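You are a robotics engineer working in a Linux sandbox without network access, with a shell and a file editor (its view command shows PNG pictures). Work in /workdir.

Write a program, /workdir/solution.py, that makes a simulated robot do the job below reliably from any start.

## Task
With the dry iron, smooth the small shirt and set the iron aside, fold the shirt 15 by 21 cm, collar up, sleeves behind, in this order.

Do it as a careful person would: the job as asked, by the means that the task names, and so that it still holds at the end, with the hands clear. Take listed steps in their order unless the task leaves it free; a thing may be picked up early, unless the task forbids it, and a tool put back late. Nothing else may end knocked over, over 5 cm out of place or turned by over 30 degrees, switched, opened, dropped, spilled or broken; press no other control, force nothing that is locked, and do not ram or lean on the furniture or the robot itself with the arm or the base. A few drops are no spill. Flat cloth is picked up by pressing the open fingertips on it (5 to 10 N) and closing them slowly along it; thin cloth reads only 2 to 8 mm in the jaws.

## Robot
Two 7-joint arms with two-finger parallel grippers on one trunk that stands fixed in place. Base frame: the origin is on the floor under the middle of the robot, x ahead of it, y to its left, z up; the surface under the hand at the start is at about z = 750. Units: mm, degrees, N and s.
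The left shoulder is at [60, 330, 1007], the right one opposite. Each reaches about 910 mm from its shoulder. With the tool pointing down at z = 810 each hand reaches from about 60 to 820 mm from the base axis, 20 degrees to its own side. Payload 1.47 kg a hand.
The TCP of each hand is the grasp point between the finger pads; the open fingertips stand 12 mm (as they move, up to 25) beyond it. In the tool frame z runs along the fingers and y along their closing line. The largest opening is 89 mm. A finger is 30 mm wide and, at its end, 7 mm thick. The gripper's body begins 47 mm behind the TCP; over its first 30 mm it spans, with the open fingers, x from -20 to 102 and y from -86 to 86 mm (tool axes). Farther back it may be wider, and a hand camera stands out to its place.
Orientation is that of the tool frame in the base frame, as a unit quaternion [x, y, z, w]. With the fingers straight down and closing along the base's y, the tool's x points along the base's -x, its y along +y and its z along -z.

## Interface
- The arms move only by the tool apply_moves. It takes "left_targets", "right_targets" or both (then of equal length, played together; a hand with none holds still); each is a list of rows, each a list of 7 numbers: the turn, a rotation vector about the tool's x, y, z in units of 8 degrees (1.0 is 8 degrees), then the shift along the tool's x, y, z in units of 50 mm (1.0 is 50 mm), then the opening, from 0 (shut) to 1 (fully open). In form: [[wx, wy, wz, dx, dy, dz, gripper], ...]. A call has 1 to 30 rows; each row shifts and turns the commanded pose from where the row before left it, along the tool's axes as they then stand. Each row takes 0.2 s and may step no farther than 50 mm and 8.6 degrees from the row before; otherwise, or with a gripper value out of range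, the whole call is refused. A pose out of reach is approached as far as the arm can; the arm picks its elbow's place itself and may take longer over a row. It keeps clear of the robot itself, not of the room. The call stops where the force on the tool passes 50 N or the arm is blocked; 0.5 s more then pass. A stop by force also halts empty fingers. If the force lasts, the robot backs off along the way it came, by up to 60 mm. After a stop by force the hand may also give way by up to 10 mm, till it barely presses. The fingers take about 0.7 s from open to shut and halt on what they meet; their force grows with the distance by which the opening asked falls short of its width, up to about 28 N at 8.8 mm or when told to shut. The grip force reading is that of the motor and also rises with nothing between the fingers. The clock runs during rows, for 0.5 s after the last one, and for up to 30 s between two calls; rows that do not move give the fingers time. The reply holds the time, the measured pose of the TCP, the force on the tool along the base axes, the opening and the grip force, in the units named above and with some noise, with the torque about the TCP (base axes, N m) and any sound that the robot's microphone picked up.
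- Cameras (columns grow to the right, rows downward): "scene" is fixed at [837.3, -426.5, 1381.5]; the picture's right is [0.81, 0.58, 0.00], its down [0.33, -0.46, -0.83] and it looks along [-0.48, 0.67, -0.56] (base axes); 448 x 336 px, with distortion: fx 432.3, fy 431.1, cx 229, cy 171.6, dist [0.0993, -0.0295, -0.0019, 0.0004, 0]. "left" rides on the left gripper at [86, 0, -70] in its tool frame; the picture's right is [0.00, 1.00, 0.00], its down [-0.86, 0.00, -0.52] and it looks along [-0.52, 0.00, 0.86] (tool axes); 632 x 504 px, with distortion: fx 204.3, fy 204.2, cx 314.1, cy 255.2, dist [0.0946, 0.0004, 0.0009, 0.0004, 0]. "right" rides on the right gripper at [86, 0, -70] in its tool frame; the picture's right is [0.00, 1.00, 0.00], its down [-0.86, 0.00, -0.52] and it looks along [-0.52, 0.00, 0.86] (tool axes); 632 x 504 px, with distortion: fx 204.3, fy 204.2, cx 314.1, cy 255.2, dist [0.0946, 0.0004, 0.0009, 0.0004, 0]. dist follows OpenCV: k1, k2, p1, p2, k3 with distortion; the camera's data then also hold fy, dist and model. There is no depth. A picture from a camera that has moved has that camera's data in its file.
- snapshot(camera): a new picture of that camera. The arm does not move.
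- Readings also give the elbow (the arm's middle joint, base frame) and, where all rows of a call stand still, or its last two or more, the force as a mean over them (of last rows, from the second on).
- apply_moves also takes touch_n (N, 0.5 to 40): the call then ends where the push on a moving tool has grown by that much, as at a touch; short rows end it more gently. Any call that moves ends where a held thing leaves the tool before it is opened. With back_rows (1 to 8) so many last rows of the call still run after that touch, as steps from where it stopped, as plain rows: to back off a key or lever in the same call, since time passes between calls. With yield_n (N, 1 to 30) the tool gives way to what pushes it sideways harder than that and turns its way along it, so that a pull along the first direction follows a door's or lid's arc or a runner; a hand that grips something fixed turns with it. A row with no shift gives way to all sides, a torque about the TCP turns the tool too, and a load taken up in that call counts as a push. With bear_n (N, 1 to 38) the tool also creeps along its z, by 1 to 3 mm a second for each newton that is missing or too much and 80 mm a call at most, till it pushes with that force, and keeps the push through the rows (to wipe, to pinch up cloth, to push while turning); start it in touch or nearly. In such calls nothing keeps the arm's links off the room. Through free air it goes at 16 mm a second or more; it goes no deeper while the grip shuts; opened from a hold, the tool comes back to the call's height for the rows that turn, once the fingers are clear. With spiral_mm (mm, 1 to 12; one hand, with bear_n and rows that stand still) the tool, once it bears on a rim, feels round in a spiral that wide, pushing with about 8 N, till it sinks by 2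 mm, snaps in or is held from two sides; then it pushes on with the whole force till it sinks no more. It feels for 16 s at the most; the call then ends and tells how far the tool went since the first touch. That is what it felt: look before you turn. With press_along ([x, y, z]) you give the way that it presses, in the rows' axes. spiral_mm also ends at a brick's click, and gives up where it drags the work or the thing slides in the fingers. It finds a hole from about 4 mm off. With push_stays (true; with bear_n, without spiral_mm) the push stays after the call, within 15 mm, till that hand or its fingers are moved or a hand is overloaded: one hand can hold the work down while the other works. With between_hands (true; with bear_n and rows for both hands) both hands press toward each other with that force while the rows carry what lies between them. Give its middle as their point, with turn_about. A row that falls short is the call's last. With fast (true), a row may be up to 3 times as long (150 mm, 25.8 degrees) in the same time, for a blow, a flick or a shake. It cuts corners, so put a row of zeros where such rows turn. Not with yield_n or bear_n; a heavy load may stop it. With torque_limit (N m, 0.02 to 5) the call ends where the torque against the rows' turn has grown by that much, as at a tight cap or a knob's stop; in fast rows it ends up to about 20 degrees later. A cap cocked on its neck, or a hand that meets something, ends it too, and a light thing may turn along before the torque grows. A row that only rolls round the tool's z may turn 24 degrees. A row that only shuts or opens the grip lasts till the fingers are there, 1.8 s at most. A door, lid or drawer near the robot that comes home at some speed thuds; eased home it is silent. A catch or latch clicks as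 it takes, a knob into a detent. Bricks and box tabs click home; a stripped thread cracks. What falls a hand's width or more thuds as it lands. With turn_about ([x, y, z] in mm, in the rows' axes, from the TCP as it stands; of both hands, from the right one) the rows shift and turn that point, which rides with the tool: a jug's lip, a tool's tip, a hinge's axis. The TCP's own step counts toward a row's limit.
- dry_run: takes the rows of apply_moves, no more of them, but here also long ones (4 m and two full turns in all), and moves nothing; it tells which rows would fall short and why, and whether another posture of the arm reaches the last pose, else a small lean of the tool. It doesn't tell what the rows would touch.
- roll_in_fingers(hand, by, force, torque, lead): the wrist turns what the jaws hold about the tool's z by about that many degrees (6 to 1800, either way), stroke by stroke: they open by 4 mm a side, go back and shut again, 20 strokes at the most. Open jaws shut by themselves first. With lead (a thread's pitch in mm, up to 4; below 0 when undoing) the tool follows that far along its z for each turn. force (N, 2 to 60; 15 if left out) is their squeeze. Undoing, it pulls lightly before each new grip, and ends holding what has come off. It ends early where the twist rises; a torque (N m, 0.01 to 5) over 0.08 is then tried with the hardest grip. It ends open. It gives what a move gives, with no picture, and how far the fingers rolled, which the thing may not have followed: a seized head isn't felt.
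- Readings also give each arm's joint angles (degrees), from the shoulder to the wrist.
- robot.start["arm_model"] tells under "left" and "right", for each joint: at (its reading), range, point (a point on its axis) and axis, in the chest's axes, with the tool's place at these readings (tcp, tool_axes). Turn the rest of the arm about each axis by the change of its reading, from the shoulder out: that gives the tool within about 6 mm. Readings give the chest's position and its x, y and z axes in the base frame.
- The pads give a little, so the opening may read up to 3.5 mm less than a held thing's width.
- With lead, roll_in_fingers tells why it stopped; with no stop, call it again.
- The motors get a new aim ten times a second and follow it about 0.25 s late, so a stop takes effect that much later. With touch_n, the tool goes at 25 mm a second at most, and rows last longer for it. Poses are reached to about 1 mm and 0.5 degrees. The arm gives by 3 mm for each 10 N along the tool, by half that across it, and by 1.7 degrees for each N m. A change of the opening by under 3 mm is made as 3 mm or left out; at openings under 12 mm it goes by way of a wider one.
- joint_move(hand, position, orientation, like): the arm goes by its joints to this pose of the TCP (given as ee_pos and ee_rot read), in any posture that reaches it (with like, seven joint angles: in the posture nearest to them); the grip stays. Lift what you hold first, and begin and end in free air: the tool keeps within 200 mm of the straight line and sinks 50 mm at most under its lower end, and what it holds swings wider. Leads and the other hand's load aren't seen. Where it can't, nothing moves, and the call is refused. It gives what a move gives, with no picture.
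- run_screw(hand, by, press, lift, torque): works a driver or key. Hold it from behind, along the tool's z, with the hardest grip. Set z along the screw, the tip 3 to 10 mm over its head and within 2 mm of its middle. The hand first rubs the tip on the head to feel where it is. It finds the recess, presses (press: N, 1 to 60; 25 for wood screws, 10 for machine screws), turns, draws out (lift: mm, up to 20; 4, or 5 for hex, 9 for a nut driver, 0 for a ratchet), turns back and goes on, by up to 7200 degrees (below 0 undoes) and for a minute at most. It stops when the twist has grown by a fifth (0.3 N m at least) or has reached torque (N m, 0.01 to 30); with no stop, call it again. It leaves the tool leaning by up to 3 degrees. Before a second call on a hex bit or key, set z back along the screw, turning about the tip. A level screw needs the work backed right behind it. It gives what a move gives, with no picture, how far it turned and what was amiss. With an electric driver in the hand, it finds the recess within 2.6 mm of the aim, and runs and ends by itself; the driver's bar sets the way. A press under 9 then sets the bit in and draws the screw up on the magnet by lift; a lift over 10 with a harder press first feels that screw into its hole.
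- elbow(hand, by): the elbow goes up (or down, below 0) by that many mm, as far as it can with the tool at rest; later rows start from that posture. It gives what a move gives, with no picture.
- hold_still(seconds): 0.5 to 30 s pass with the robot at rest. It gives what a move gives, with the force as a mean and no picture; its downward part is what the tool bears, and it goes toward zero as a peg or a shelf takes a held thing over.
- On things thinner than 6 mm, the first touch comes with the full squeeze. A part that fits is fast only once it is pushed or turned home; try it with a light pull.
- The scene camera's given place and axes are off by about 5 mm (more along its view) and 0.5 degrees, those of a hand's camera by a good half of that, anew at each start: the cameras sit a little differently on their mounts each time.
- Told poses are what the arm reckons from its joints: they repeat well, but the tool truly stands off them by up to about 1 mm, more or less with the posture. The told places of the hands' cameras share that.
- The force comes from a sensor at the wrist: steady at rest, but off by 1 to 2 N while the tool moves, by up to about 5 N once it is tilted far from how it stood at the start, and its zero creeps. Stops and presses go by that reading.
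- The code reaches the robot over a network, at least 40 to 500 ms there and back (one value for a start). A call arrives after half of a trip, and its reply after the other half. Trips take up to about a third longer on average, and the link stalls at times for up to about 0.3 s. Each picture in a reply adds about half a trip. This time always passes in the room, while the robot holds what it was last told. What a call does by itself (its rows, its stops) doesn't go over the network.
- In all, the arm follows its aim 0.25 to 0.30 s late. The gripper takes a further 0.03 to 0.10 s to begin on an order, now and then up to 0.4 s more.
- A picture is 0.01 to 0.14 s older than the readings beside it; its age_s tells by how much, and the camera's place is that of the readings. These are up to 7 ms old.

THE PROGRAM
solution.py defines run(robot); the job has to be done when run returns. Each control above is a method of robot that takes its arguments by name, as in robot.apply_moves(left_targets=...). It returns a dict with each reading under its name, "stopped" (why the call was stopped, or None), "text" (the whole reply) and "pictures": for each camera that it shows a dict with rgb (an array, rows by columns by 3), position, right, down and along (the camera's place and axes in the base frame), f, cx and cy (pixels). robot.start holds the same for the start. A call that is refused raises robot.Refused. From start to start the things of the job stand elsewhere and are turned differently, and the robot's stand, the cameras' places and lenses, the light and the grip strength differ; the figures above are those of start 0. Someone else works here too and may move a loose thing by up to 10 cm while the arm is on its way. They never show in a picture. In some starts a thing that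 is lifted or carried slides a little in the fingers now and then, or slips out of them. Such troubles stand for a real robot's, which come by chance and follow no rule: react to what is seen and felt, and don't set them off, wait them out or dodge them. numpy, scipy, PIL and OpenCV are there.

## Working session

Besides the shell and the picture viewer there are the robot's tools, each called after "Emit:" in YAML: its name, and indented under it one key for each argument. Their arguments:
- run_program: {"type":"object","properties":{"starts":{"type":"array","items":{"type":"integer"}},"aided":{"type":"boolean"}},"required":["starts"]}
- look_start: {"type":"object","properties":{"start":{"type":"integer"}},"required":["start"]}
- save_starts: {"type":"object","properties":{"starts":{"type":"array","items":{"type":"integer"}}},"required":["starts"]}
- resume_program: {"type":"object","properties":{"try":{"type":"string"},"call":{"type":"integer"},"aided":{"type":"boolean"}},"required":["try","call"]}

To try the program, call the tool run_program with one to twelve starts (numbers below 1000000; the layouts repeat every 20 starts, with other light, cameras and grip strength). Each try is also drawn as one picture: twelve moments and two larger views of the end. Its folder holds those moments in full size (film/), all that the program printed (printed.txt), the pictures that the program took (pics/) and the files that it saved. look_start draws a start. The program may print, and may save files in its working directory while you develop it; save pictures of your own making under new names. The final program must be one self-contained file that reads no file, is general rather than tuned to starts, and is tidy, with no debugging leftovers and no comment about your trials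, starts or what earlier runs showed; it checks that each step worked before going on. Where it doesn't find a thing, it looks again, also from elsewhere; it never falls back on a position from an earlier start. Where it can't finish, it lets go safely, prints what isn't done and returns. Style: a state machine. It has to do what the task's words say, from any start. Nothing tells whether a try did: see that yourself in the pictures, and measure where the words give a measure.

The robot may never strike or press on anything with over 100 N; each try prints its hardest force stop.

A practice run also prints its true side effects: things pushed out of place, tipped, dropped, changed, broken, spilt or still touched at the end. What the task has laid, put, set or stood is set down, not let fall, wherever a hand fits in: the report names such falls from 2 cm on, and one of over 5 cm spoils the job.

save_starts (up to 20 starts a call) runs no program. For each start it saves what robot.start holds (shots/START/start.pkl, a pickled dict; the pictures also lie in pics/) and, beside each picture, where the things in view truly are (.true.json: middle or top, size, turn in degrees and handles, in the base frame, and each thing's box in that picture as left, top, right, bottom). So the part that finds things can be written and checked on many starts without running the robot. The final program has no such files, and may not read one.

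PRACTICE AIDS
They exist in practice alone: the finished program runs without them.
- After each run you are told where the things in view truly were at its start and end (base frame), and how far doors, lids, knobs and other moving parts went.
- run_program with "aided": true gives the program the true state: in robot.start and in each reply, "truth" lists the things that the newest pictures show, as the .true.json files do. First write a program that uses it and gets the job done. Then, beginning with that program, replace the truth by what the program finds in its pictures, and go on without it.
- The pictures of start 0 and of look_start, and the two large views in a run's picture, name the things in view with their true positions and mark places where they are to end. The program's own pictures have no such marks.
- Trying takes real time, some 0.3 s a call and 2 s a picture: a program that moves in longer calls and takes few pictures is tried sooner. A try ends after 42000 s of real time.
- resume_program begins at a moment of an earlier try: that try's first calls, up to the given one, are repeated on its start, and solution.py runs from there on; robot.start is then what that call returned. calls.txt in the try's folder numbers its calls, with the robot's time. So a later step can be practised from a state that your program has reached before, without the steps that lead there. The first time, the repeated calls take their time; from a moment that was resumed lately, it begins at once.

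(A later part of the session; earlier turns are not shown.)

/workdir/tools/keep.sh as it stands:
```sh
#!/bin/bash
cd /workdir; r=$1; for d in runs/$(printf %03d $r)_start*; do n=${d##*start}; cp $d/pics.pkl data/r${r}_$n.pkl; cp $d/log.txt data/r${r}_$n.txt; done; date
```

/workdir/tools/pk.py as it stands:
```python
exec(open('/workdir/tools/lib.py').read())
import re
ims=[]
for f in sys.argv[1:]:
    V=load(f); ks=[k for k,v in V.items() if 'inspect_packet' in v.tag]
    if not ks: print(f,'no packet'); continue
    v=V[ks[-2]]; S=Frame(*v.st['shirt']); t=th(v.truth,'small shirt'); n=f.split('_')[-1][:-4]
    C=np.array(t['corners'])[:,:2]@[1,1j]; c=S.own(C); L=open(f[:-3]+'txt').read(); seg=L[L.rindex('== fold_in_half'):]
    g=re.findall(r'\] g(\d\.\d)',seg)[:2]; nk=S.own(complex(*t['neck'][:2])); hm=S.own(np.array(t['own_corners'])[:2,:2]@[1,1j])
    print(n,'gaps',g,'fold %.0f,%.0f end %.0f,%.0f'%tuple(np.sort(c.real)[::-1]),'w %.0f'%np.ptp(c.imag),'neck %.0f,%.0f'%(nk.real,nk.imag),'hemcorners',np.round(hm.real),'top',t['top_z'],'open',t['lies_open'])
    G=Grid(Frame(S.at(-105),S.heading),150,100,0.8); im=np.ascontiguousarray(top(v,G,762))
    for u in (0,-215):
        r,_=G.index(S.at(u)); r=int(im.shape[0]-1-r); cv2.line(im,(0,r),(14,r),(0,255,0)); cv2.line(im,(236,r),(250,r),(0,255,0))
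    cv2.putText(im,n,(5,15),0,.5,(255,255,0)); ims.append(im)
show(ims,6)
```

Emit:
run_program:
  starts: [0,1,3,4,7,8,9,10,12,13,17,19]
  aided: true

```text
start 0: the program ran to its end; ended at 169 s after 79 calls; force stops 0; side effects: none; picture: runs/020_start0/film.png
truly, at the start (base frame, mm): dry iron middle [618.0, 350.0, 816.0], turned 0.0 degrees; small shirt middle [498.0, -21.0, 752.0], its own corners (two of the hem, then the upper outer ends) [[651.0, 159.0, 751.0], [699.0, -144.0, 751.0], [352.0, -177.0, 753.0], [311.0, 83.0, 753.0]], the middle of its top edge [299.0, -52.0, 756.0], 100% lying open; socket switch middle [568.0, 472.0, 797.0], turned to 11.0 degrees (shut -11.0, open 11.0); heat dial of the iron middle [666.0, 352.0, 876.0], turned to 270.0 degrees (shut 0.0, open 270.0); iron plug middle [635.0, 472.0, 800.0], turned 0.0 degrees; iron rest middle [618.0, 350.0, 755.0], turned -88.0 degrees; plastic hanger middle [750.0, 658.0, 1147.0], turned -90.0 degrees; handkerchief middle [626.0, -376.0, 751.0], its own corners [[501.0, -245.0, 751.0], [492.0, -483.0, 752.0], [734.0, -496.0, 752.0], [744.0, -259.0, 751.0]], 100% lying open
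truly, at the end (base frame, mm): dry iron middle [618.0, 350.0, 816.0], turned 0.0 degrees; small shirt middle [409.0, 95.0, 763.0], its own corners (two of the hem, then the upper outer ends) [[412.0, 169.0, 759.0], [417.0, 177.0, 766.0], [425.0, 135.0, 758.0], [393.0, 148.0, 758.0]], the middle of its top edge [415.0, 198.0, 766.0], 26% lying open; ironing basin middle [369.0, -535.0, 780.0], turned -91.0 degrees; socket switch middle [568.0, 472.0, 797.0], turned to 11.0 degrees (shut -11.0, open 11.0); water spray bottle middle [565.0, -715.0, 862.0], turned 180.0 degrees; yellow duster middle [564.0, -600.0, 753.0], its own corners [[495.0, -526.0, 753.0], [492.0, -664.0, 754.0], [629.0, -672.0, 753.0], [632.0, -534.0, 755.0]], 100% lying open; iron plug middle [635.0, 472.0, 800.0], turned 0.0 degrees; handkerchief middle [626.0, -376.0, 751.0], its own corners [[501.0, -245.0, 751.0], [492.0, -483.0, 752.0], [734.0, -496.0, 752.0], [744.0, -259.0, 751.0]], 100% lying open; heat dial of the iron middle [666.0, 352.0, 876.0], turned to 270.0 degrees (shut 0.0, open 270.0); iron rest middle [618.0, 350.0, 755.0], turned -88.0 degrees
truly, parts that move: socket switch turns from -11 (shut) to 11 (open) degrees: 11 at the start, 11 to 11 on the way, 11 at the end; heat dial of the iron turns from 0 (shut) to 270 (open) degrees: 270 at the start, 270 to 270 on the way, 270 at the end
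The shirt measures 144 by 205 mm.

start 1: the program ran to its end; ended at 156 s after 66 calls; force stops 0; side effects: none; picture: runs/020_start1/film.png
truly, at the start (base frame, mm): dry iron middle [618.0, 300.0, 816.0], turned 0.0 degrees; small shirt middle [504.0, -70.0, 752.0], its own corners (two of the hem, then the upper outer ends) [[347.0, -247.0, 751.0], [305.0, 57.0, 752.0], [652.0, 84.0, 753.0], [688.0, -176.0, 754.0]], the middle of its top edge [702.0, -42.0, 756.0], 100% lying open; heat dial of the iron middle [666.0, 302.0, 876.0], turned to 270.0 degrees (shut 0.0, open 270.0); socket switch middle [568.0, 422.0, 797.0], turned to 11.0 degrees (shut -11.0, open 11.0); iron rest middle [618.0, 300.0, 755.0], turned -88.0 degrees; iron plug middle [635.0, 422.0, 800.0], turned 0.0 degrees
truly, at the end (base frame, mm): dry iron middle [618.0, 300.0, 816.0], turned 0.0 degrees; small shirt middle [395.0, 43.0, 763.0], its own corners (two of the hem, then the upper outer ends) [[301.0, 73.0, 751.0], [376.0, 125.0, 759.0], [390.0, 101.0, 757.0], [374.0, 104.0, 766.0]], the middle of its top edge [391.0, 138.0, 765.0], 26% lying open; ironing basin middle [364.0, -577.0, 780.0], turned -94.0 degrees; socket switch middle [568.0, 422.0, 797.0], turned to 11.0 degrees (shut -11.0, open 11.0); yellow duster middle [564.0, -650.0, 753.0], its own corners [[495.0, -576.0, 753.0], [492.0, -714.0, 754.0], [629.0, -722.0, 753.0], [632.0, -584.0, 755.0]], 100% lying open; water spray bottle middle [565.0, -765.0, 862.0], turned 180.0 degrees; handkerchief middle [626.0, -426.0, 751.0], its own corners [[501.0, -295.0, 751.0], [492.0, -533.0, 752.0], [734.0, -546.0, 752.0], [744.0, -309.0, 751.0]], 100% lying open; iron plug middle [635.0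, 422.0, 800.0], turned 0.0 degrees; heat dial of the iron middle [666.0, 302.0, 876.0], turned to 270.0 degrees (shut 0.0, open 270.0)
truly, parts that move: heat dial of the iron turns from 0 (shut) to 270 (open) degrees: 270 at the start, 270 to 270 on the way, 270 at the end; socket switch turns from -11 (shut) to 11 (open) degrees: 11 at the start, 11 to 11 on the way, 11 at the end
The shirt measures 142 by 202 mm.

start 3: the program ran to its end; ended at 163 s after 79 calls; force stops 0; side effects: none; picture: runs/020_start3/film.png
truly, at the start (base frame, mm): dry iron middle [718.0, 350.0, 816.0], turned 0.0 degrees; small shirt middle [598.0, -20.0, 752.0], its own corners (two of the hem, then the upper outer ends) [[791.0, 116.0, 751.0], [761.0, -190.0, 751.0], [418.0, -134.0, 753.0], [443.0, 127.0, 754.0]], the middle of its top edge [398.0, 0.0, 756.0], 100% lying open; socket switch middle [668.0, 472.0, 797.0], turned to 11.0 degrees (shut -11.0, open 11.0); heat dial of the iron middle [766.0, 352.0, 876.0], turned to 270.0 degrees (shut 0.0, open 270.0)
truly, at the end (base frame, mm): dry iron middle [718.0, 350.0, 816.0], turned 0.0 degrees; small shirt middle [486.0, 99.0, 763.0], its own corners (two of the hem, then the upper outer ends) [[474.0, 176.0, 760.0], [493.0, 171.0, 767.0], [515.0, 146.0, 757.0], [470.0, 167.0, 758.0]], the middle of its top edge [489.0, 197.0, 763.0], 27% lying open; ironing basin middle [464.0, -502.0, 780.0], turned -86.0 degrees; water spray bottle middle [665.0, -715.0, 862.0], turned 180.0 degrees; yellow duster middle [664.0, -600.0, 753.0], its own corners [[595.0, -526.0, 753.0], [592.0, -664.0, 754.0], [729.0, -672.0, 753.0], [732.0, -534.0, 755.0]], 100% lying open; water spray bottle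 trigger middle [696.0, -715.0, 930.0], turned to -0.0 degrees (shut 0.0, open 20.0)
truly, parts that move: socket switch turns from -11 (shut) to 11 (open) degrees: 11 at the start, 11 to 11 on the way, 11 at the end; heat dial of the iron turns from 0 (shut) to 270 (open) degrees: 270 at the start, 270 to 270 on the way, 270 at the end; water spray bottle trigger turns from 0 (shut) to 20 (open) degrees: -0 at the start, -0 to -0 on the way, -0 at the end
The shirt measures 157 by 205 mm.

start 4: the program ran to its end; ended at 146 s after 66 calls; force stops 0; side effects: none; picture: runs/020_start4/film.png
truly, at the start (base frame, mm): dry iron middle [668.0, 301.0, 816.0], turned 0.0 degrees; small shirt middle [548.0, -71.0, 752.0], its own corners (two of the hem, then the upper outer ends) [[694.0, 115.0, 751.0], [754.0, -186.0, 751.0], [409.0, -232.0, 753.0], [357.0, 25.0, 754.0]], the middle of its top edge [351.0, -110.0, 756.0], 100% lying open; socket switch middle [618.0, 422.0, 797.0], turned to 11.0 degrees (shut -11.0, open 11.0); heat dial of the iron middle [716.0, 302.0, 876.0], turned to 270.0 degrees (shut 0.0, open 270.0); iron plug middle [685.0, 422.0, 800.0], turned 0.0 degrees; iron rest middle [668.0, 300.0, 755.0], turned -88.0 degrees
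truly, at the end (base frame, mm): dry iron middle [668.0, 301.0, 816.0], turned 0.0 degrees; small shirt middle [471.0, 31.0, 761.0], its own corners (two of the hem, then the upper outer ends) [[467.0, 116.0, 761.0], [500.0, 116.0, 763.0], [493.0, 79.0, 760.0], [458.0, 92.0, 763.0]], the middle of its top edge [472.0, 129.0, 766.0], 28% lying open; ironing basin middle [409.0, -580.0, 780.0], turned -93.0 degrees; yellow duster middle [614.0, -650.0, 753.0], its own corners [[546.0, -576.0, 753.0], [542.0, -713.0, 754.0], [679.0, -722.0, 753.0], [683.0, -584.0, 755.0]], 100% lying open; water spray bottle middle [615.0, -765.0, 862.0], turned 180.0 degrees; water spray bottle trigger middle [646.0, -765.0, 930.0], turned to -0.0 degrees (shut 0.0, open 20.0); handkerchief middle [676.0, -426.0, 751.0], its own corners [[551.0, -295.0, 751.0], [542.0, -533.0, 752.0], [785.0, -546.0, 752.0], [794.0, -308.0, 751.0]], 100% lying open
truly, parts that move: socket switch turns from -11 (shut) to 11 (open) degrees: 11 at the start, 11 to 11 on the way, 11 at the end; heat dial of the iron turns from 0 (shut) to 270 (open) degrees: 270 at the start, 270 to 270 on the way, 270 at the end; water spray bottle trigger turns from 0 (shut) to 20 (open) degrees: -0 at the start, -0 to -0 on the way, -0 at the end
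The shirt measures 151 by 211 mm.

start 7: the program ran to its end; ended at 279 s after 126 calls; force stops 0; side effects: none; picture: runs/020_start7/film.png
truly, at the start (base frame, mm): dry iron middle [718.0, 350.0, 816.0], turned 0.0 degrees; small shirt middle [598.0, -20.0, 752.0], its own corners (two of the hem, then the upper outer ends) [[772.0, 139.0, 751.0], [782.0, -168.0, 751.0], [434.0, -157.0, 753.0], [425.0, 106.0, 753.0]], the middle of its top edge [397.0, -27.0, 756.0], 100% lying open; socket switch middle [668.0, 472.0, 797.0], turned to 11.0 degrees (shut -11.0, open 11.0); heat dial of the iron middle [766.0, 352.0, 876.0], turned to 270.0 degrees (shut 0.0, open 270.0); iron plug middle [735.0, 472.0, 800.0], turned 0.0 degrees; iron rest middle [718.0, 350.0, 755.0], turned -88.0 degrees
truly, at the end (base frame, mm): dry iron middle [718.0, 350.0, 816.0], turned 0.0 degrees; small shirt middle [505.0, 5.0, 754.0], its own corners (two of the hem, then the upper outer ends) [[495.0, 182.0, 762.0], [639.0, 167.0, 751.0], [595.0, -167.0, 751.0], [459.0, -156.0, 764.0]], the middle of its top edge [463.0, -192.0, 756.0], 70% lying open; ironing basin middle [469.0, -521.0, 780.0], turned -87.0 degrees; water spray bottle middle [665.0, -715.0, 862.0], turned 180.0 degrees; yellow duster middle [664.0, -600.0, 753.0], its own corners [[595.0, -526.0, 753.0], [592.0, -664.0, 754.0], [729.0, -672.0, 753.0], [732.0, -534.0, 755.0]], 100% lying open; water spray bottle trigger middle [696.0, -715.0, 930.0], turned to -0.0 degrees (shut 0.0, open 20.0)
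truly, parts that move: socket switch turns from -11 (shut) to 11 (open) degrees: 11 at the start, 11 to 11 on the way, 11 at the end; heat dial of the iron turns from 0 (shut) to 270 (open) degrees: 270 at the start, 270 to 270 on the way, 270 at the end; water spray bottle trigger turns from 0 (shut) to 20 (open) degrees: -0 at the start, -0 to -0 on the way, -0 at the end
fold_side: injected stop
fold_side: the cloth is not between the fingers
fold_side: the cloth is not between the fingers
fold_side: the cloth is not between the fingers
Giving up at fold_side.
Not done: folding the sides in.
Not done: folding the shirt to size.

start 8: the program ran to its end; ended at 159 s after 68 calls; force stops 0; side effects: none; picture: runs/020_start8/film.png
truly, at the start (base frame, mm): dry iron middle [668.0, 400.0, 816.0], turned 0.0 degrees; small shirt middle [548.0, 30.0, 752.0], its own corners (two of the hem, then the upper outer ends) [[733.0, 176.0, 751.0], [721.0, -131.0, 751.0], [374.0, -95.0, 753.0], [385.0, 168.0, 754.0]], the middle of its top edge [347.0, 38.0, 756.0], 100% lying open; socket switch middle [618.0, 522.0, 797.0], turned to 11.0 degrees (shut -11.0, open 11.0); heat dial of the iron middle [716.0, 402.0, 876.0], turned to 270.0 degrees (shut 0.0, open 270.0); iron plug middle [685.0, 522.0, 800.0], turned 0.0 degrees; iron rest middle [668.0, 400.0, 755.0], turned -88.0 degrees
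truly, at the end (base frame, mm): dry iron middle [668.0, 400.0, 816.0], turned 0.0 degrees; small shirt middle [440.0, 144.0, 761.0], its own corners (two of the hem, then the upper outer ends) [[426.0, 216.0, 759.0], [442.0, 221.0, 764.0], [439.0, 191.0, 757.0], [402.0, 185.0, 757.0]], the middle of its top edge [451.0, 248.0, 765.0], 28% lying open; ironing basin middle [415.0, -486.0, 780.0], turned -95.0 degrees; water spray bottle middle [615.0, -665.0, 862.0], turned 180.0 degrees; yellow duster middle [614.0, -550.0, 753.0], its own corners [[545.0, -476.0, 753.0], [542.0, -614.0, 754.0], [679.0, -622.0, 753.0], [683.0, -484.0, 755.0]], 100% lying open; socket switch middle [618.0, 522.0, 797.0], turned to 11.0 degrees (shut -11.0, open 11.0)
truly, parts that move: socket switch turns from -11 (shut) to 11 (open) degrees: 11 at the start, 11 to 11 on the way, 11 at the end; heat dial of the iron turns from 0 (shut) to 270 (open) degrees: 270 at the start, 270 to 270 on the way, 270 at the end
fold_side: injected stop
The shirt measures 158 by 213 mm.

start 9: the program ran to its end; ended at 165 s after 82 calls; force stops 0; side effects: none; picture: runs/020_start9/film.png
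truly, at the start (base frame, mm): dry iron middle [668.0, 300.0, 816.0], turned 0.0 degrees; small shirt middle [547.0, -71.0, 752.0], its own corners (two of the hem, then the upper outer ends) [[693.0, 114.0, 751.0], [753.0, -187.0, 752.0], [408.0, -232.0, 753.0], [358.0, 26.0, 754.0]], the middle of its top edge [351.0, -109.0, 756.0], 100% lying open
truly, at the end (base frame, mm): dry iron middle [668.0, 300.0, 816.0], turned 0.0 degrees; small shirt middle [467.0, 33.0, 762.0], its own corners (two of the hem, then the upper outer ends) [[464.0, 118.0, 757.0], [485.0, 113.0, 765.0], [480.0, 73.0, 765.0], [446.0, 91.0, 758.0]], the middle of its top edge [458.0, 130.0, 772.0], 26% lying open; ironing basin middle [420.0, -586.0, 780.0], turned -92.0 degrees; socket switch middle [618.0, 422.0, 797.0], turned to 11.0 degrees (shut -11.0, open 11.0); yellow duster middle [614.0, -650.0, 753.0], its own corners [[545.0, -576.0, 753.0], [542.0, -714.0, 754.0], [679.0, -722.0, 753.0], [682.0, -584.0, 755.0]], 100% lying open; water spray bottle middle [615.0, -765.0, 862.0], turned 180.0 degrees; water spray bottle trigger middle [646.0, -765.0, 930.0], turned to -0.0 degrees (shut 0.0, open 20.0); handkerchief middle [676.0, -426.0, 751.0], its own corners [[551.0, -295.0, 751.0], [542.0, -533.0, 752.0], [784.0, -546.0, 752.0], [794.0, -309.0, 751.0]], 100% lying open
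truly, parts that move: socket switch turns from -11 (shut) to 11 (open) degrees: 11 at the start, 11 to 11 on the way, 11 at the end; heat dial of the iron turns from 0 (shut) to 270 (open) degrees: 270 at the start, 270 to 270 on the way, 270 at the end; water spray bottle trigger turns from 0 (shut) to 20 (open) degrees: -0 at the start, -0 to -0 on the way, -0 at the end
fold_in_half: injected stop
The shirt measures 136 by 402 mm.
The shirt measures 140 by 209 mm.

start 10: the program ran to its end; ended at 129 s after 68 calls; force stops 0; side effects: none; picture: runs/020_start10/film.png
truly, at the start (base frame, mm): dry iron middle [718.0, 350.0, 816.0], turned 0.0 degrees; small shirt middle [598.0, -21.0, 752.0], its own corners (two of the hem, then the upper outer ends) [[748.0, 161.0, 751.0], [801.0, -141.0, 751.0], [455.0, -179.0, 753.0], [410.0, 80.0, 753.0]], the middle of its top edge [400.0, -55.0, 756.0], 100% lying open; socket switch middle [668.0, 472.0, 797.0], turned to 11.0 degrees (shut -11.0, open 11.0); heat dial of the iron middle [766.0, 352.0, 876.0], turned to 270.0 degrees (shut 0.0, open 270.0); iron plug middle [735.0, 472.0, 800.0], turned 0.0 degrees; iron rest middle [718.0, 350.0, 755.0], turned -88.0 degrees
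truly, at the end (base frame, mm): dry iron middle [718.0, 350.0, 816.0], turned 0.0 degrees; small shirt middle [486.0, 21.0, 760.0], its own corners (two of the hem, then the upper outer ends) [[479.0, 174.0, 765.0], [493.0, 179.0, 766.0], [569.0, 17.0, 771.0], [487.0, -82.0, 802.0]], the middle of its top edge [521.0, -84.0, 781.0], 39% lying open; ironing basin middle [468.0, -556.0, 780.0], turned -90.0 degrees; water spray bottle middle [665.0, -715.0, 862.0], turned 180.0 degrees; yellow duster middle [664.0, -600.0, 753.0], its own corners [[595.0, -526.0, 753.0], [592.0, -664.0, 754.0], [729.0, -672.0, 753.0], [732.0, -534.0, 755.0]], 100% lying open; socket switch middle [668.0, 472.0, 797.0], turned to 11.0 degrees (shut -11.0, open 11.0)
truly, parts that move: socket switch turns from -11 (shut) to 11 (open) degrees: 11 at the start, 11 to 11 on the way, 11 at the end; heat dial of the iron turns from 0 (shut) to 270 (open) degrees: 270 at the start, 270 to 270 on the way, 270 at the end
fold_in_half: injected stop
The shirt measures 147 by 318 mm.
Not done: folding the shirt to size.

start 12: the program ran to its end; ended at 150 s after 68 calls; force stops 0; side effects: none; picture: runs/020_start12/film.png
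truly, at the start (base frame, mm): dry iron middle [718.0, 350.0, 816.0], turned 0.0 degrees; small shirt middle [598.0, -20.0, 752.0], its own corners (two of the hem, then the upper outer ends) [[785.0, 124.0, 751.0], [769.0, -182.0, 751.0], [423.0, -143.0, 753.0], [436.0, 120.0, 753.0]], the middle of its top edge [397.0, -10.0, 756.0], 100% lying open; heat dial of the iron middle [766.0, 352.0, 876.0], turned to 270.0 degrees (shut 0.0, open 270.0); socket switch middle [668.0, 472.0, 797.0], turned to 11.0 degrees (shut -11.0, open 11.0); iron rest middle [718.0, 350.0, 755.0], turned -88.0 degrees; iron plug middle [735.0, 472.0, 800.0], turned 0.0 degrees
truly, at the end (base frame, mm): dry iron middle [718.0, 350.0, 816.0], turned 0.0 degrees; small shirt middle [473.0, 81.0, 763.0], its own corners (two of the hem, then the upper outer ends) [[473.0, 173.0, 764.0], [487.0, 170.0, 767.0], [498.0, 137.0, 764.0], [428.0, 135.0, 758.0]], the middle of its top edge [473.0, 153.0, 785.0], 26% lying open; ironing basin middle [470.0, -486.0, 780.0], turned -92.0 degrees; water spray bottle middle [665.0, -715.0, 862.0], turned 180.0 degrees; yellow duster middle [664.0, -600.0, 753.0], its own corners [[595.0, -526.0, 753.0], [592.0, -664.0, 754.0], [729.0, -672.0, 753.0], [732.0, -534.0, 755.0]], 100% lying open; socket switch middle [668.0, 472.0, 797.0], turned to 11.0 degrees (shut -11.0, open 11.0)
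truly, parts that move: heat dial of the iron turns from 0 (shut) to 270 (open) degrees: 270 at the start, 270 to 270 on the way, 270 at the end; socket switch turns from -11 (shut) to 11 (open) degrees: 11 at the start, 11 to 11 on the way, 11 at the end
fold_in_half: injected stop
The shirt measures 143 by 221 mm.

start 13: the program ran to its end; ended at 147 s after 79 calls; force stops 0; side effects: none; picture: runs/020_start13/film.png
truly, at the start (base frame, mm): dry iron middle [618.0, 250.0, 816.0], turned 0.0 degrees; small shirt middle [504.0, -120.0, 752.0], its own corners (two of the hem, then the upper outer ends) [[333.0, -284.0, 751.0], [315.0, 23.0, 751.0], [663.0, 21.0, 753.0], [679.0, -241.0, 754.0]], the middle of its top edge [704.0, -108.0, 756.0], 100% lying open; socket switch middle [568.0, 372.0, 797.0], turned to 11.0 degrees (shut -11.0, open 11.0); heat dial of the iron middle [666.0, 252.0, 876.0], turned to 270.0 degrees (shut 0.0, open 270.0); iron plug middle [635.0, 372.0, 800.0], turned 0.0 degrees; iron rest middle [618.0, 250.0, 755.0], turned -88.0 degrees
truly, at the end (base frame, mm): dry iron middle [618.0, 250.0, 816.0], turned 0.0 degrees; small shirt middle [414.0, -4.0, 762.0], its own corners (two of the hem, then the upper outer ends) [[397.0, 77.0, 762.0], [413.0, 80.0, 760.0], [423.0, 36.0, 758.0], [389.0, 57.0, 758.0]], the middle of its top edge [417.0, 91.0, 765.0], 27% lying open; ironing basin middle [365.0, -636.0, 780.0], turned -92.0 degrees; socket switch middle [568.0, 372.0, 797.0], turned to 11.0 degrees (shut -11.0, open 11.0); handkerchief middle [626.0, -476.0, 751.0], its own corners [[501.0, -345.0, 751.0], [492.0, -583.0, 752.0], [734.0, -596.0, 752.0], [744.0, -359.0, 751.0]],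 100% lying open; yellow duster middle [564.0, -700.0, 753.0], its own corners [[495.0, -626.0, 753.0], [492.0, -764.0, 754.0], [629.0, -772.0, 753.0], [632.0, -634.0, 755.0]], 100% lying open; iron plug middle [635.0, 372.0, 800.0], turned 0.0 degrees; water spray bottle middle [565.0, -815.0, 862.0], turned 180.0 degrees
truly, parts that move: socket switch turns from -11 (shut) to 11 (open) degrees: 11 at the start, 11 to 11 on the way, 11 at the end; heat dial of the iron turns from 0 (shut) to 270 (open) degrees: 270 at the start, 270 to 270 on the way, 270 at the end
fold_side: the shirt has been moved
The shirt measures 146 by 206 mm.

start 17: the program ran to its end; ended at 164 s after 79 calls; force stops 0; side effects: none; picture: runs/020_start17/film.png
truly, at the start (base frame, mm): dry iron middle [718.0, 400.0, 816.0], turned 0.0 degrees; small shirt middle [598.0, 30.0, 752.0], its own corners (two of the hem, then the upper outer ends) [[792.0, 164.0, 751.0], [760.0, -141.0, 751.0], [417.0, -83.0, 753.0], [445.0, 179.0, 754.0]], the middle of its top edge [398.0, 51.0, 756.0], 100% lying open; socket switch middle [668.0, 522.0, 797.0], turned to 11.0 degrees (shut -11.0, open 11.0); heat dial of the iron middle [766.0, 402.0, 876.0], turned to 270.0 degrees (shut 0.0, open 270.0); iron plug middle [735.0, 522.0, 800.0], turned 0.0 degrees; iron rest middle [718.0, 400.0, 755.0], turned -88.0 degrees
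truly, at the end (base frame, mm): dry iron middle [718.0, 400.0, 816.0], turned 0.0 degrees; small shirt middle [479.0, 141.0, 762.0], its own corners (two of the hem, then the upper outer ends) [[477.0, 223.0, 761.0], [493.0, 224.0, 758.0], [499.0, 193.0, 758.0], [446.0, 199.0, 758.0]], the middle of its top edge [477.0, 237.0, 763.0], 27% lying open; ironing basin middle [465.0, -521.0, 780.0], turned -86.0 degrees; water spray bottle middle [665.0, -665.0, 862.0], turned 180.0 degrees; water spray bottle trigger middle [696.0, -665.0, 930.0], turned to -0.0 degrees (shut 0.0, open 20.0); yellow duster middle [664.0, -550.0, 753.0], its own corners [[595.0, -476.0, 753.0], [592.0, -614.0, 754.0], [729.0, -622.0, 753.0], [733.0, -484.0, 755.0]], 100% lying open
truly, parts that move: socket switch turns from -11 (shut) to 11 (open) degrees: 11 at the start, 11 to 11 on the way, 11 at the end; heat dial of the iron turns from 0 (shut) to 270 (open) degrees: 270 at the start, 270 to 270 on the way, 270 at the end; water spray bottle trigger turns from 0 (shut) to 20 (open) degrees: -0 at the start, -0 to -0 on the way, -0 at the end
fold_side: the shirt has been moved
The shirt measures 147 by 209 mm.

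start 19: the program ran to its end; ended at 161 s after 78 calls; force stops 0; side effects: none; picture: runs/020_start19/film.png
truly, at the start (base frame, mm): dry iron middle [618.0, 350.0, 816.0], turned 0.0 degrees; small shirt middle [504.0, -20.0, 752.0], its own corners (two of the hem, then the upper outer ends) [[337.0, -187.0, 751.0], [313.0, 119.0, 751.0], [661.0, 124.0, 753.0], [681.0, -138.0, 754.0]], the middle of its top edge [704.0, -4.0, 756.0], 100% lying open; handkerchief middle [626.0, -376.0, 751.0], its own corners [[501.0, -245.0, 751.0], [492.0, -483.0, 752.0], [734.0, -496.0, 752.0], [744.0, -259.0, 751.0]], 100% lying open
truly, at the end (base frame, mm): dry iron middle [618.0, 350.0, 816.0], turned 0.0 degrees; small shirt middle [417.0, 105.0, 765.0], its own corners (two of the hem, then the upper outer ends) [[414.0, 172.0, 758.0], [430.0, 173.0, 757.0], [443.0, 198.0, 768.0], [402.0, 192.0, 766.0]], the middle of its top edge [398.0, 126.0, 808.0], 25% lying open; ironing basin middle [365.0, -509.0, 780.0], turned -86.0 degrees; water spray bottle middle [565.0, -715.0, 862.0], turned 180.0 degrees; yellow duster middle [564.0, -600.0, 753.0], its own corners [[495.0, -526.0, 753.0], [492.0, -664.0, 754.0], [629.0, -672.0, 753.0], [632.0, -534.0, 755.0]], 100% lying open; iron plug middle [635.0, 472.0, 800.0], turned 0.0 degrees; handkerchief middle [626.0, -376.0, 751.0], its own corners [[501.0, -245.0, 751.0], [492.0, -483.0, 752.0], [734.0, -496.0, 752.0], [744.0, -259.0, 751.0]], 100% lying open; heat dial of the iron middle [666.0, 352.0, 876.0], turned to 270.0 degrees (shut 0.0, open 270.0); iron rest middle [618.0, 350.0, 755.0], turned -88.0 degrees
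truly, parts that move: socket switch turns from -11 (shut) to 11 (open) degrees: 11 at the start, 11 to 11 on the way, 11 at the end; heat dial of the iron turns from 0 (shut) to 270 (open) degrees: 270 at the start, 270 to 270 on the way, 270 at the end
fold_in_half: the shirt has been moved
The shirt measures 140 by 380 mm.
The shirt measures 147 by 182 mm.
Not done: folding the shirt to size.
```

```bash
cd /workdir && tools/keep.sh 20 && python3 tools/pk.py data/r20_*.pkl; for n in 1 7 19; do echo "#### $n"; sed -n '/FAULT {/,$p' data/r20_$n.txt | grep -v "snap\|join" | sed 's/ F\[[^]]*\]//g; s/ I\[.*//' | cut -c1-170 | head -48; done
```

```text
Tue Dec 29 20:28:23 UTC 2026
0 gaps ['0.0', '3.2'] fold 1,-1 end -205,-207 w 149 neck -191,5 hemcorners [-162. -170.] top 787.0 open 0.26
1 gaps ['0.0', '3.6'] fold 2,-0 end -193,-208 w 142 neck -184,11 hemcorners [-124. -172.] top 788.0 open 0.26
10 gaps ['0.0', '7.2'] fold 132,102 end -208,-209 w 146 neck 87,38 hemcorners [-171. -176.] top 802.0 open 0.39
12 gaps ['0.0', '3.3'] fold 18,9 end -202,-204 w 148 neck -145,-3 hemcorners [-165. -162.] top 791.0 open 0.26
13 gaps ['0.0', '3.2'] fold 0,-5 end -209,-213 w 148 neck -187,5 hemcorners [-174. -177.] top 783.0 open 0.27
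17 gaps ['0.0', '3.2'] fold 0,-3 end -206,-208 w 147 neck -185,-3 hemcorners [-171. -172.] top 788.0 open 0.27
19 gaps ['0.0', '2.4'] fold -22,-26 end -206,-209 w 148 neck -125,-16 hemcorners [-172. -173.] top 819.0 open 0.25
3 gaps ['0.0', '3.7'] fold -2,-7 end -204,-206 w 157 neck -189,4 hemcorners [-168. -164.] top 789.0 open 0.27
4 gaps ['0.0', '3.1'] fold 0,-2 end -210,-212 w 153 neck -188,-2 hemcorners [-175. -177.] top 782.0 open 0.28
data/r20_7.pkl no packet
8 gaps ['0.0', '3.6'] fold -0,-3 end -203,-206 w 169 neck -193,8 hemcorners [-161. -166.] top 786.0 open 0.28
9 gaps ['0.0', '3.5'] fold 4,2 end -206,-207 w 143 neck -184,-5 hemcorners [-172. -166.] top 788.0 open 0.26
#### 1
   FAULT {'kind': 'side', 'used': True, 'side': -1, 'hands': ['left'], 'at': 2}
  30 t69.6 appl L[382,107,789] g0.0 R[442,-105,789] g3.6 S-124,-108,1 -172,149,2 174,125,1 169,-12,15 205,-7,6 top782
  31 t71.7 appl L[399,109,850] g26.8 R[458,-105,849] g26.8 S-124,-108,1 -172,149,2 174,125,1 169,-12,15 205,-7,6 top780
  32 t73.2 appl L[400,108,925] g26.8 R[459,-105,926] g26.8 S-124,-108,1 -172,149,2 174,125,1 169,-12,15 205,-7,6 top780
   -> shirt ((410-45j), (-89.1)) iron None S-124,-108,1 -172,149,2 174,125,1 169,-12,15 205,-7,6 top780
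== inspect_side real 687
  33 t76.8 appl L[280,480,1001] g88.3 R[329,95,985] g0.0 S-124,-108,1 -172,149,2 174,125,1 169,-12,15 205,-7,6 top780
  35 t80.0 appl L[280,480,1000] g88.3 R[330,-216,985] g0.0 S-124,-108,1 -172,149,2 174,125,1 169,-12,15 205,-7,6 top780
   -> shirt ((401-46j), (-89.9)) iron None S-123,-101,1 -174,155,2 172,136,1 168,-1,15 204,5,6 top780
== fold_side real 710
  39 t88.3 appl L[547,108,867] g88.3 R[609,-106,867] g88.8 S-123,-101,1 -174,155,2 172,136,1 168,-1,15 204,5,6 top780
  42 t91.4 appl L[545,108,804] g45.6 R[608,-106,804] g45.6 S-123,-101,1 -174,155,2 172,136,1 168,-1,15 204,5,6 top780
  43 t93.6 appl L[546,108,779] g45.6 R[608,-106,778] g45.6 S-123,-101,1 -174,155,2 172,136,1 168,-1,15 204,5,6 top780
  44 t100.9 appl L[525,106,777] g3.6 R[587,-104,777] g3.1 S-126,-94,1 -172,125,2 170,144,1 167,8,14 204,14,6 top779
  45 t104.1 appl L[405,109,784] g3.6 R[350,-108,786] g3.1 S-121,-96,2 -175,6,10 162,-4,15 165,13,8 201,18,6 top781
  46 t106.0 appl L[391,108,849] g26.4 R[334,-108,849] g27.1 S-122,-98,1 -174,-24,15 162,8,16 165,16,9 200,20,6 top781
  47 t107.6 appl L[391,108,925] g26.4 R[335,-107,924] g27.1 S-122,-98,1 -174,-24,15 162,8,16 165,16,9 200,20,6 top781
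   -> shirt ((401-46j), (-89.9)) iron None S-122,-98,1 -174,-24,15 162,8,16 165,16,9 200,20,6 top781
== inspect_side real 1122
  48 t111.8 appl L[280,479,1002] g88.8 R[329,94,985] g0.0 S-122,-98,1 -174,-24,15 162,8,16 165,16,9 200,20,6 top781
  50 t115.5 appl L[281,481,1000] g88.8 R[331,-216,985] g0.0 S-122,-98,1 -174,-24,15 162,8,16 165,16,9 200,20,6 top781
   -> shirt ((401-46j), (-89.9)) iron None S-122,-98,1 -174,-24,15 162,8,16 165,16,9 200,20,6 top781
== fold_in_half real 1142
  54 t125.0 appl L[403,-242,866] g88.8 S-127,-81,1 -175,-4,15 163,7,16 165,14,9 200,16,6 top781
  56 t127.9 appl L[405,-240,802] g46.0 S-127,-81,1 -175,-4,15 163,7,16 165,14,9 200,16,6 top781
  57 t129.4 appl L[404,-241,779] g46.0 S-127,-81,1 -175,-4,15 164,6,7 165,14,4 200,16,6 top782
  58 t136.6 appl L[404,-219,779] g3.6 S-125,-81,1 -172,-4,14 163,7,6 163,15,3 174,14,9 top790
  59 t141.1 appl L[381,147,790] g3.6 S-126,-82,1 -171,-4,13 -147,7,7 -152,-7,16 -178,13,27 top798
  60 t142.9 appl L[377,180,850] g35.5 S-124,-83,1 -172,-5,9 -147,7,7 -151,-9,16 -184,11,15 top788
  61 t144.5 appl L[378,180,924] g35.5 S-124,-83,1 -172,-5,9 -147,7,7 -151,-9,16 -184,11,15 top788
   -> shirt ((392-46j), (-86.4)) iron None S-124,-83,1 -172,-5,9 -147,7,7 -151,-9,16 -184,11,15 top788
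== inspect_packet real 1477
  62 t149.3 appl L[280,480,999] g88.8 R[328,198,986] g0.0 S-124,-83,1 -172,-5,9 -147,7,7 -151,-9,16 -184,11,15 top788
  64 t152.2 appl L[280,480,1000] g88.8 R[330,-111,985] g0.0 S-124,-83,1 -172,-5,9 -147,7,7 -151,-9,16 -184,11,15 top788
   -> shirt ((392-46j), (-86.4)) iron None S-124,-83,1 -172,-5,9 -147,7,7 -151,-9,16 -184,11,15 top788
== withdraw real 1499
   -> shirt ((392-46j), (-86.4)) iron None S-124,-83,1 -172,-5,9 -147,7,7 -151,-9,16 -184,11,15 top788
#### 7
   FAULT {'kind': 'side', 'used': True, 'side': 1, 'stop': 1, 'at': 3}
  45 t106.6 appl L[577,155,802] g3.7 R[609,-61,838] g3.7 S-173,8,12 -171,110,39 170,141,7 167,4,14 204,11,6 top830
   TROUBLE injected stop
  46 t108.9 appl L[576,156,801] g29.6 S-173,8,12 -173,158,9 170,140,7 167,4,14 204,11,6 top831
  47 t110.6 appl L[576,155,925] g29.6 S-173,8,12 -173,158,9 170,140,7 167,4,14 204,11,6 top831
  48 t112.1 appl R[609,-61,838] g29.6 S-173,8,12 -173,159,8 170,141,3 167,4,14 204,11,6 top779
  49 t113.7 appl R[610,-62,925] g29.6 S-173,8,12 -173,159,8 170,141,3 167,4,14 204,11,6 top779
== inspect_side real 1183
  50 t118.0 appl L[281,480,1000] g88.8 R[331,149,986] g0.0 S-173,8,12 -173,159,8 170,141,3 167,4,14 204,11,6 top779
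  52 t121.5 appl L[279,480,1000] g88.8 R[329,-162,984] g0.0 S-173,8,12 -173,159,8 170,141,3 167,4,14 204,11,6 top779
   -> shirt ((464+9j), (-94.1)) iron None S-172,2,12 -174,152,8 169,139,3 168,2,14 205,10,6 top779
== fold_side real 1203
  56 t131.0 appl L[620,150,866] g88.8 R[666,-66,867] g88.8 S-172,2,12 -174,152,8 169,139,3 168,2,14 205,10,6 top779
  59 t134.2 appl L[620,152,804] g45.5 R[667,-68,804] g45.9 S-172,2,12 -174,152,8 169,139,3 168,2,14 205,10,6 top779
  60 t135.8 appl L[619,151,779] g45.5 R[666,-67,779] g45.9 S-172,2,12 -174,152,8 169,139,3 168,2,14 205,10,6 top779
  61 t143.2 appl L[599,152,777] g4.1 R[644,-64,775] g0.0 S-172,9,12 -172,126,12 169,139,4 168,2,14 205,9,6 top779
  62 t144.3 appl R[642,-65,794] g0.0 S-172,9,12 -172,126,12 170,139,3 168,2,14 205,9,6 top779
  63 t146.4 appl R[675,-67,803] g45.9 S-172,9,12 -172,126,12 170,139,3 168,2,14 205,9,6 top779
  64 t147.9 appl R[675,-68,780] g45.9 S-172,9,12 -172,126,12 170,139,3 168,2,14 205,9,6 top779
  65 t150.6 appl R[652,-65,775] g0.0 S-172,9,12 -172,126,12 170,139,3 168,2,14 205,9,6 top779
  66 t152.5 appl R[651,-66,795] g0.0 S-172,9,12 -172,126,12 170,139,3 168,2,14 205,9,6 top779
  67 t154.9 appl R[656,-65,805] g45.5 S-172,9,12 -172,126,12 170,139,3 168,2,14 205,9,6 top779
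  68 t156.4 appl R[657,-66,778] g45.9 S-172,9,12 -172,126,12 169,139,3 168,2,14 205,9,6 top779
  69 t159.3 appl R[636,-63,777] g0.0 S-172,8,12 -172,126,12 167,143,1 167,6,14 202,13,6 top780
   TROUBLE the cloth is not between the fingers
  70 t161.0 appl L[599,152,777] g29.6 S-172,6,12 -172,133,11 167,143,1 167,6,14 202,13,6 top780
  71 t162.9 appl L[598,152,919] g30.0 S-173,6,12 -173,153,7 167,143,1 167,6,14 202,13,6 top780
  72 t164.9 appl R[636,-63,779] g30.0 S-173,6,12 -174,154,6 166,140,2 167,6,14 202,13,6 top781
  73 t166.8 appl R[634,-64,916] g30.0 S-172,6,12 -174,154,6 167,142,1 167,6,14 202,13,6 top780
== inspect_side real 1740
  74 t170.5 appl L[278,480,1000] g88.4 R[336,150,986] g0.0 S-172,6,12 -174,154,6 167,142,1 167,6,14 202,13,6 top780
  76 t173.7 appl L[280,479,1000] g88.4 R[333,-160,984] g0.0 S-172,6,12 -174,154,6 167,142,1 167,6,14 202,13,6 top780
   -> shirt ((465+11j), (-93.9)) iron None S-170,6,12 -171,154,6 170,141,1 169,4,14 205,12,6 top780
== fold_side real 1754
  80 t182.6 appl L[620,154,866] g88.4 R[668,-64,866] g88.8 S-170,6,12 -171,154,6 170,141,1 169,4,14 205,12,6 top780
  83 t185.8 appl L[621,153,804] g45.5 R[668,-65,804] g45.9 S-170,6,12 -171,154,6 170,141,1 169,4,14 205,12,6 top780
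  84 t187.3 appl L[620,154,779] g45.5 R[667,-64,779] g45.9 S-170,6,12 -171,154,6 170,141,1 169,4,14 205,12,6 top780
  85 t194.6 appl L[600,154,777] g3.3 R[647,-62,775] g0.0 S-171,11,12 -166,125,13 170,142,2 169,4,14 205,12,6 top779
  86 t196.5 appl R[645,-63,794] g0.0 S-171,11,12 -166,125,13 170,142,2 169,4,14 205,12,6 top779
  87 t197.9 appl R[675,-64,804] g46.2 S-171,11,12 -166,125,13 170,142,2 169,4,14 205,12,6 top779
  88 t199.4 appl R[676,-64,779] g46.2 S-171,11,12 -166,125,13 170,142,2 169,4,14 205,12,6 top779
  89 t202.1 appl R[655,-63,775] g0.0 S-171,11,12 -166,125,13 170,142,2 169,4,14 205,12,6 top779
  90 t203.4 appl R[653,-64,795] g0.0 S-171,11,12 -166,125,13 170,142,2 169,4,14 205,12,6 top779
  91 t204.5 appl R[657,-63,805] g45.5 S-171,11,12 -166,125,13 170,142,2 169,4,14 205,12,6 top779
  92 t206.0 appl R[657,-64,779] g45.5 S-171,11,12 -166,125,13 170,142,3 169,4,14 205,12,6 top779
  93 t208.7 appl R[637,-61,777] g0.0 S-171,11,12 -166,125,13 168,143,2 168,5,14 203,13,6 top779
   TROUBLE the cloth is not between the fingers
  94 t210.4 appl L[600,154,777] g30.3 S-171,11,12 -166,137,9 168,143,2 168,5,14 203,13,6 top779
#### 19
   FAULT {'kind': 'move', 'used': True, 'state': 'fold_in_half', 'side': 1, 'by': (60+60j)}
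== fold_in_half real 1146
  54 t112.5 appl L[470,-134,866] g88.9 S-117,-63,13 -116,-48,16 226,-35,11 223,-63,11 259,-63,6 top780
   TROUBLE the shirt has been moved
  56 t113.8 appl L[470,-134,866] g88.9 S-117,-63,13 -116,-48,16 226,-35,11 223,-63,11 259,-63,6 top780
  57 t115.1 appl L[469,-134,925] g88.9 S-117,-63,13 -116,-48,16 226,-35,11 223,-63,11 259,-63,6 top780
  58 t117.2 appl R[320,-500,1000] g29.9 S-117,-63,13 -116,-48,16 226,-35,11 223,-63,11 259,-63,6 top780
  59 t118.3 appl R[320,-500,1000] g29.9 S-117,-63,13 -116,-48,16 226,-35,11 223,-63,11 259,-63,6 top780
== inspect_packet real 1176
  60 t123.0 appl L[280,480,1000] g88.9 R[343,200,987] g0.0 S-117,-63,13 -116,-48,16 226,-35,11 223,-63,11 259,-63,6 top780
  62 t126.3 appl L[280,480,1000] g88.9 R[346,-109,984] g0.0 S-117,-63,13 -116,-48,16 226,-35,11 223,-63,11 259,-63,6 top780
   -> shirt ((474+61j), (-91.1)) iron None S-117,-63,13 -116,-48,16 226,-35,11 223,-63,11 259,-63,6 top780
== fold_in_half real 1195
  66 t134.1 appl L[412,-152,867] g88.9 S-179,-2,13 -178,13,16 164,23,11 161,-5,11 197,-5,6 top780
  68 t135.8 appl L[411,-151,804] g46.0 S-179,-2,13 -178,13,16 164,23,11 161,-5,11 198,-5,6 top781
  69 t137.0 appl L[412,-150,779] g46.0 S-179,-2,13 -178,13,16 163,23,10 161,-5,9 198,-5,5 top773
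  70 t144.1 appl L[412,-128,780] g2.4 S-173,-1,13 -173,14,16 130,23,22 128,-10,19 191,-9,6 top780
  71 t148.4 appl L[414,184,791] g2.4 S-171,-1,12 -171,16,13 -179,22,38 -176,-12,34 -102,-28,53 top825
  72 t150.9 appl L[416,218,848] g35.6 S-172,-1,8 -173,15,7 -198,28,18 -191,-13,16 -125,-16,58 top819
  73 t152.4 appl L[415,218,925] g35.6 S-172,-1,8 -173,15,7 -198,28,18 -191,-13,16 -125,-16,58 top819
   -> shirt ((413+0j), (-90.6)) iron None S-172,-1,8 -173,15,7 -198,28,18 -191,-13,16 -125,-16,58 top819
== inspect_packet real 1555
  74 t156.3 appl L[279,481,999] g88.9 R[332,199,984] g0.0 S-172,-1,8 -173,15,7 -198,28,18 -191,-13,16 -125,-16,58 top819
  76 t158.8 appl L[281,480,999] g88.9 R[329,-110,984] g0.0 S-172,-1,8 -173,15,7 -198,28,18 -191,-13,16 -125,-16,58 top819
   -> shirt ((413+0j), (-90.6)) iron None S-172,-1,8 -173,15,7 -198,28,18 -191,-13,16 -125,-16,58 top819
== withdraw real 1573
   -> shirt ((413+0j), (-90.6)) iron None S-172,-1,8 -173,15,7 -198,28,18 -191,-13,16 -125,-16,58 top819
```

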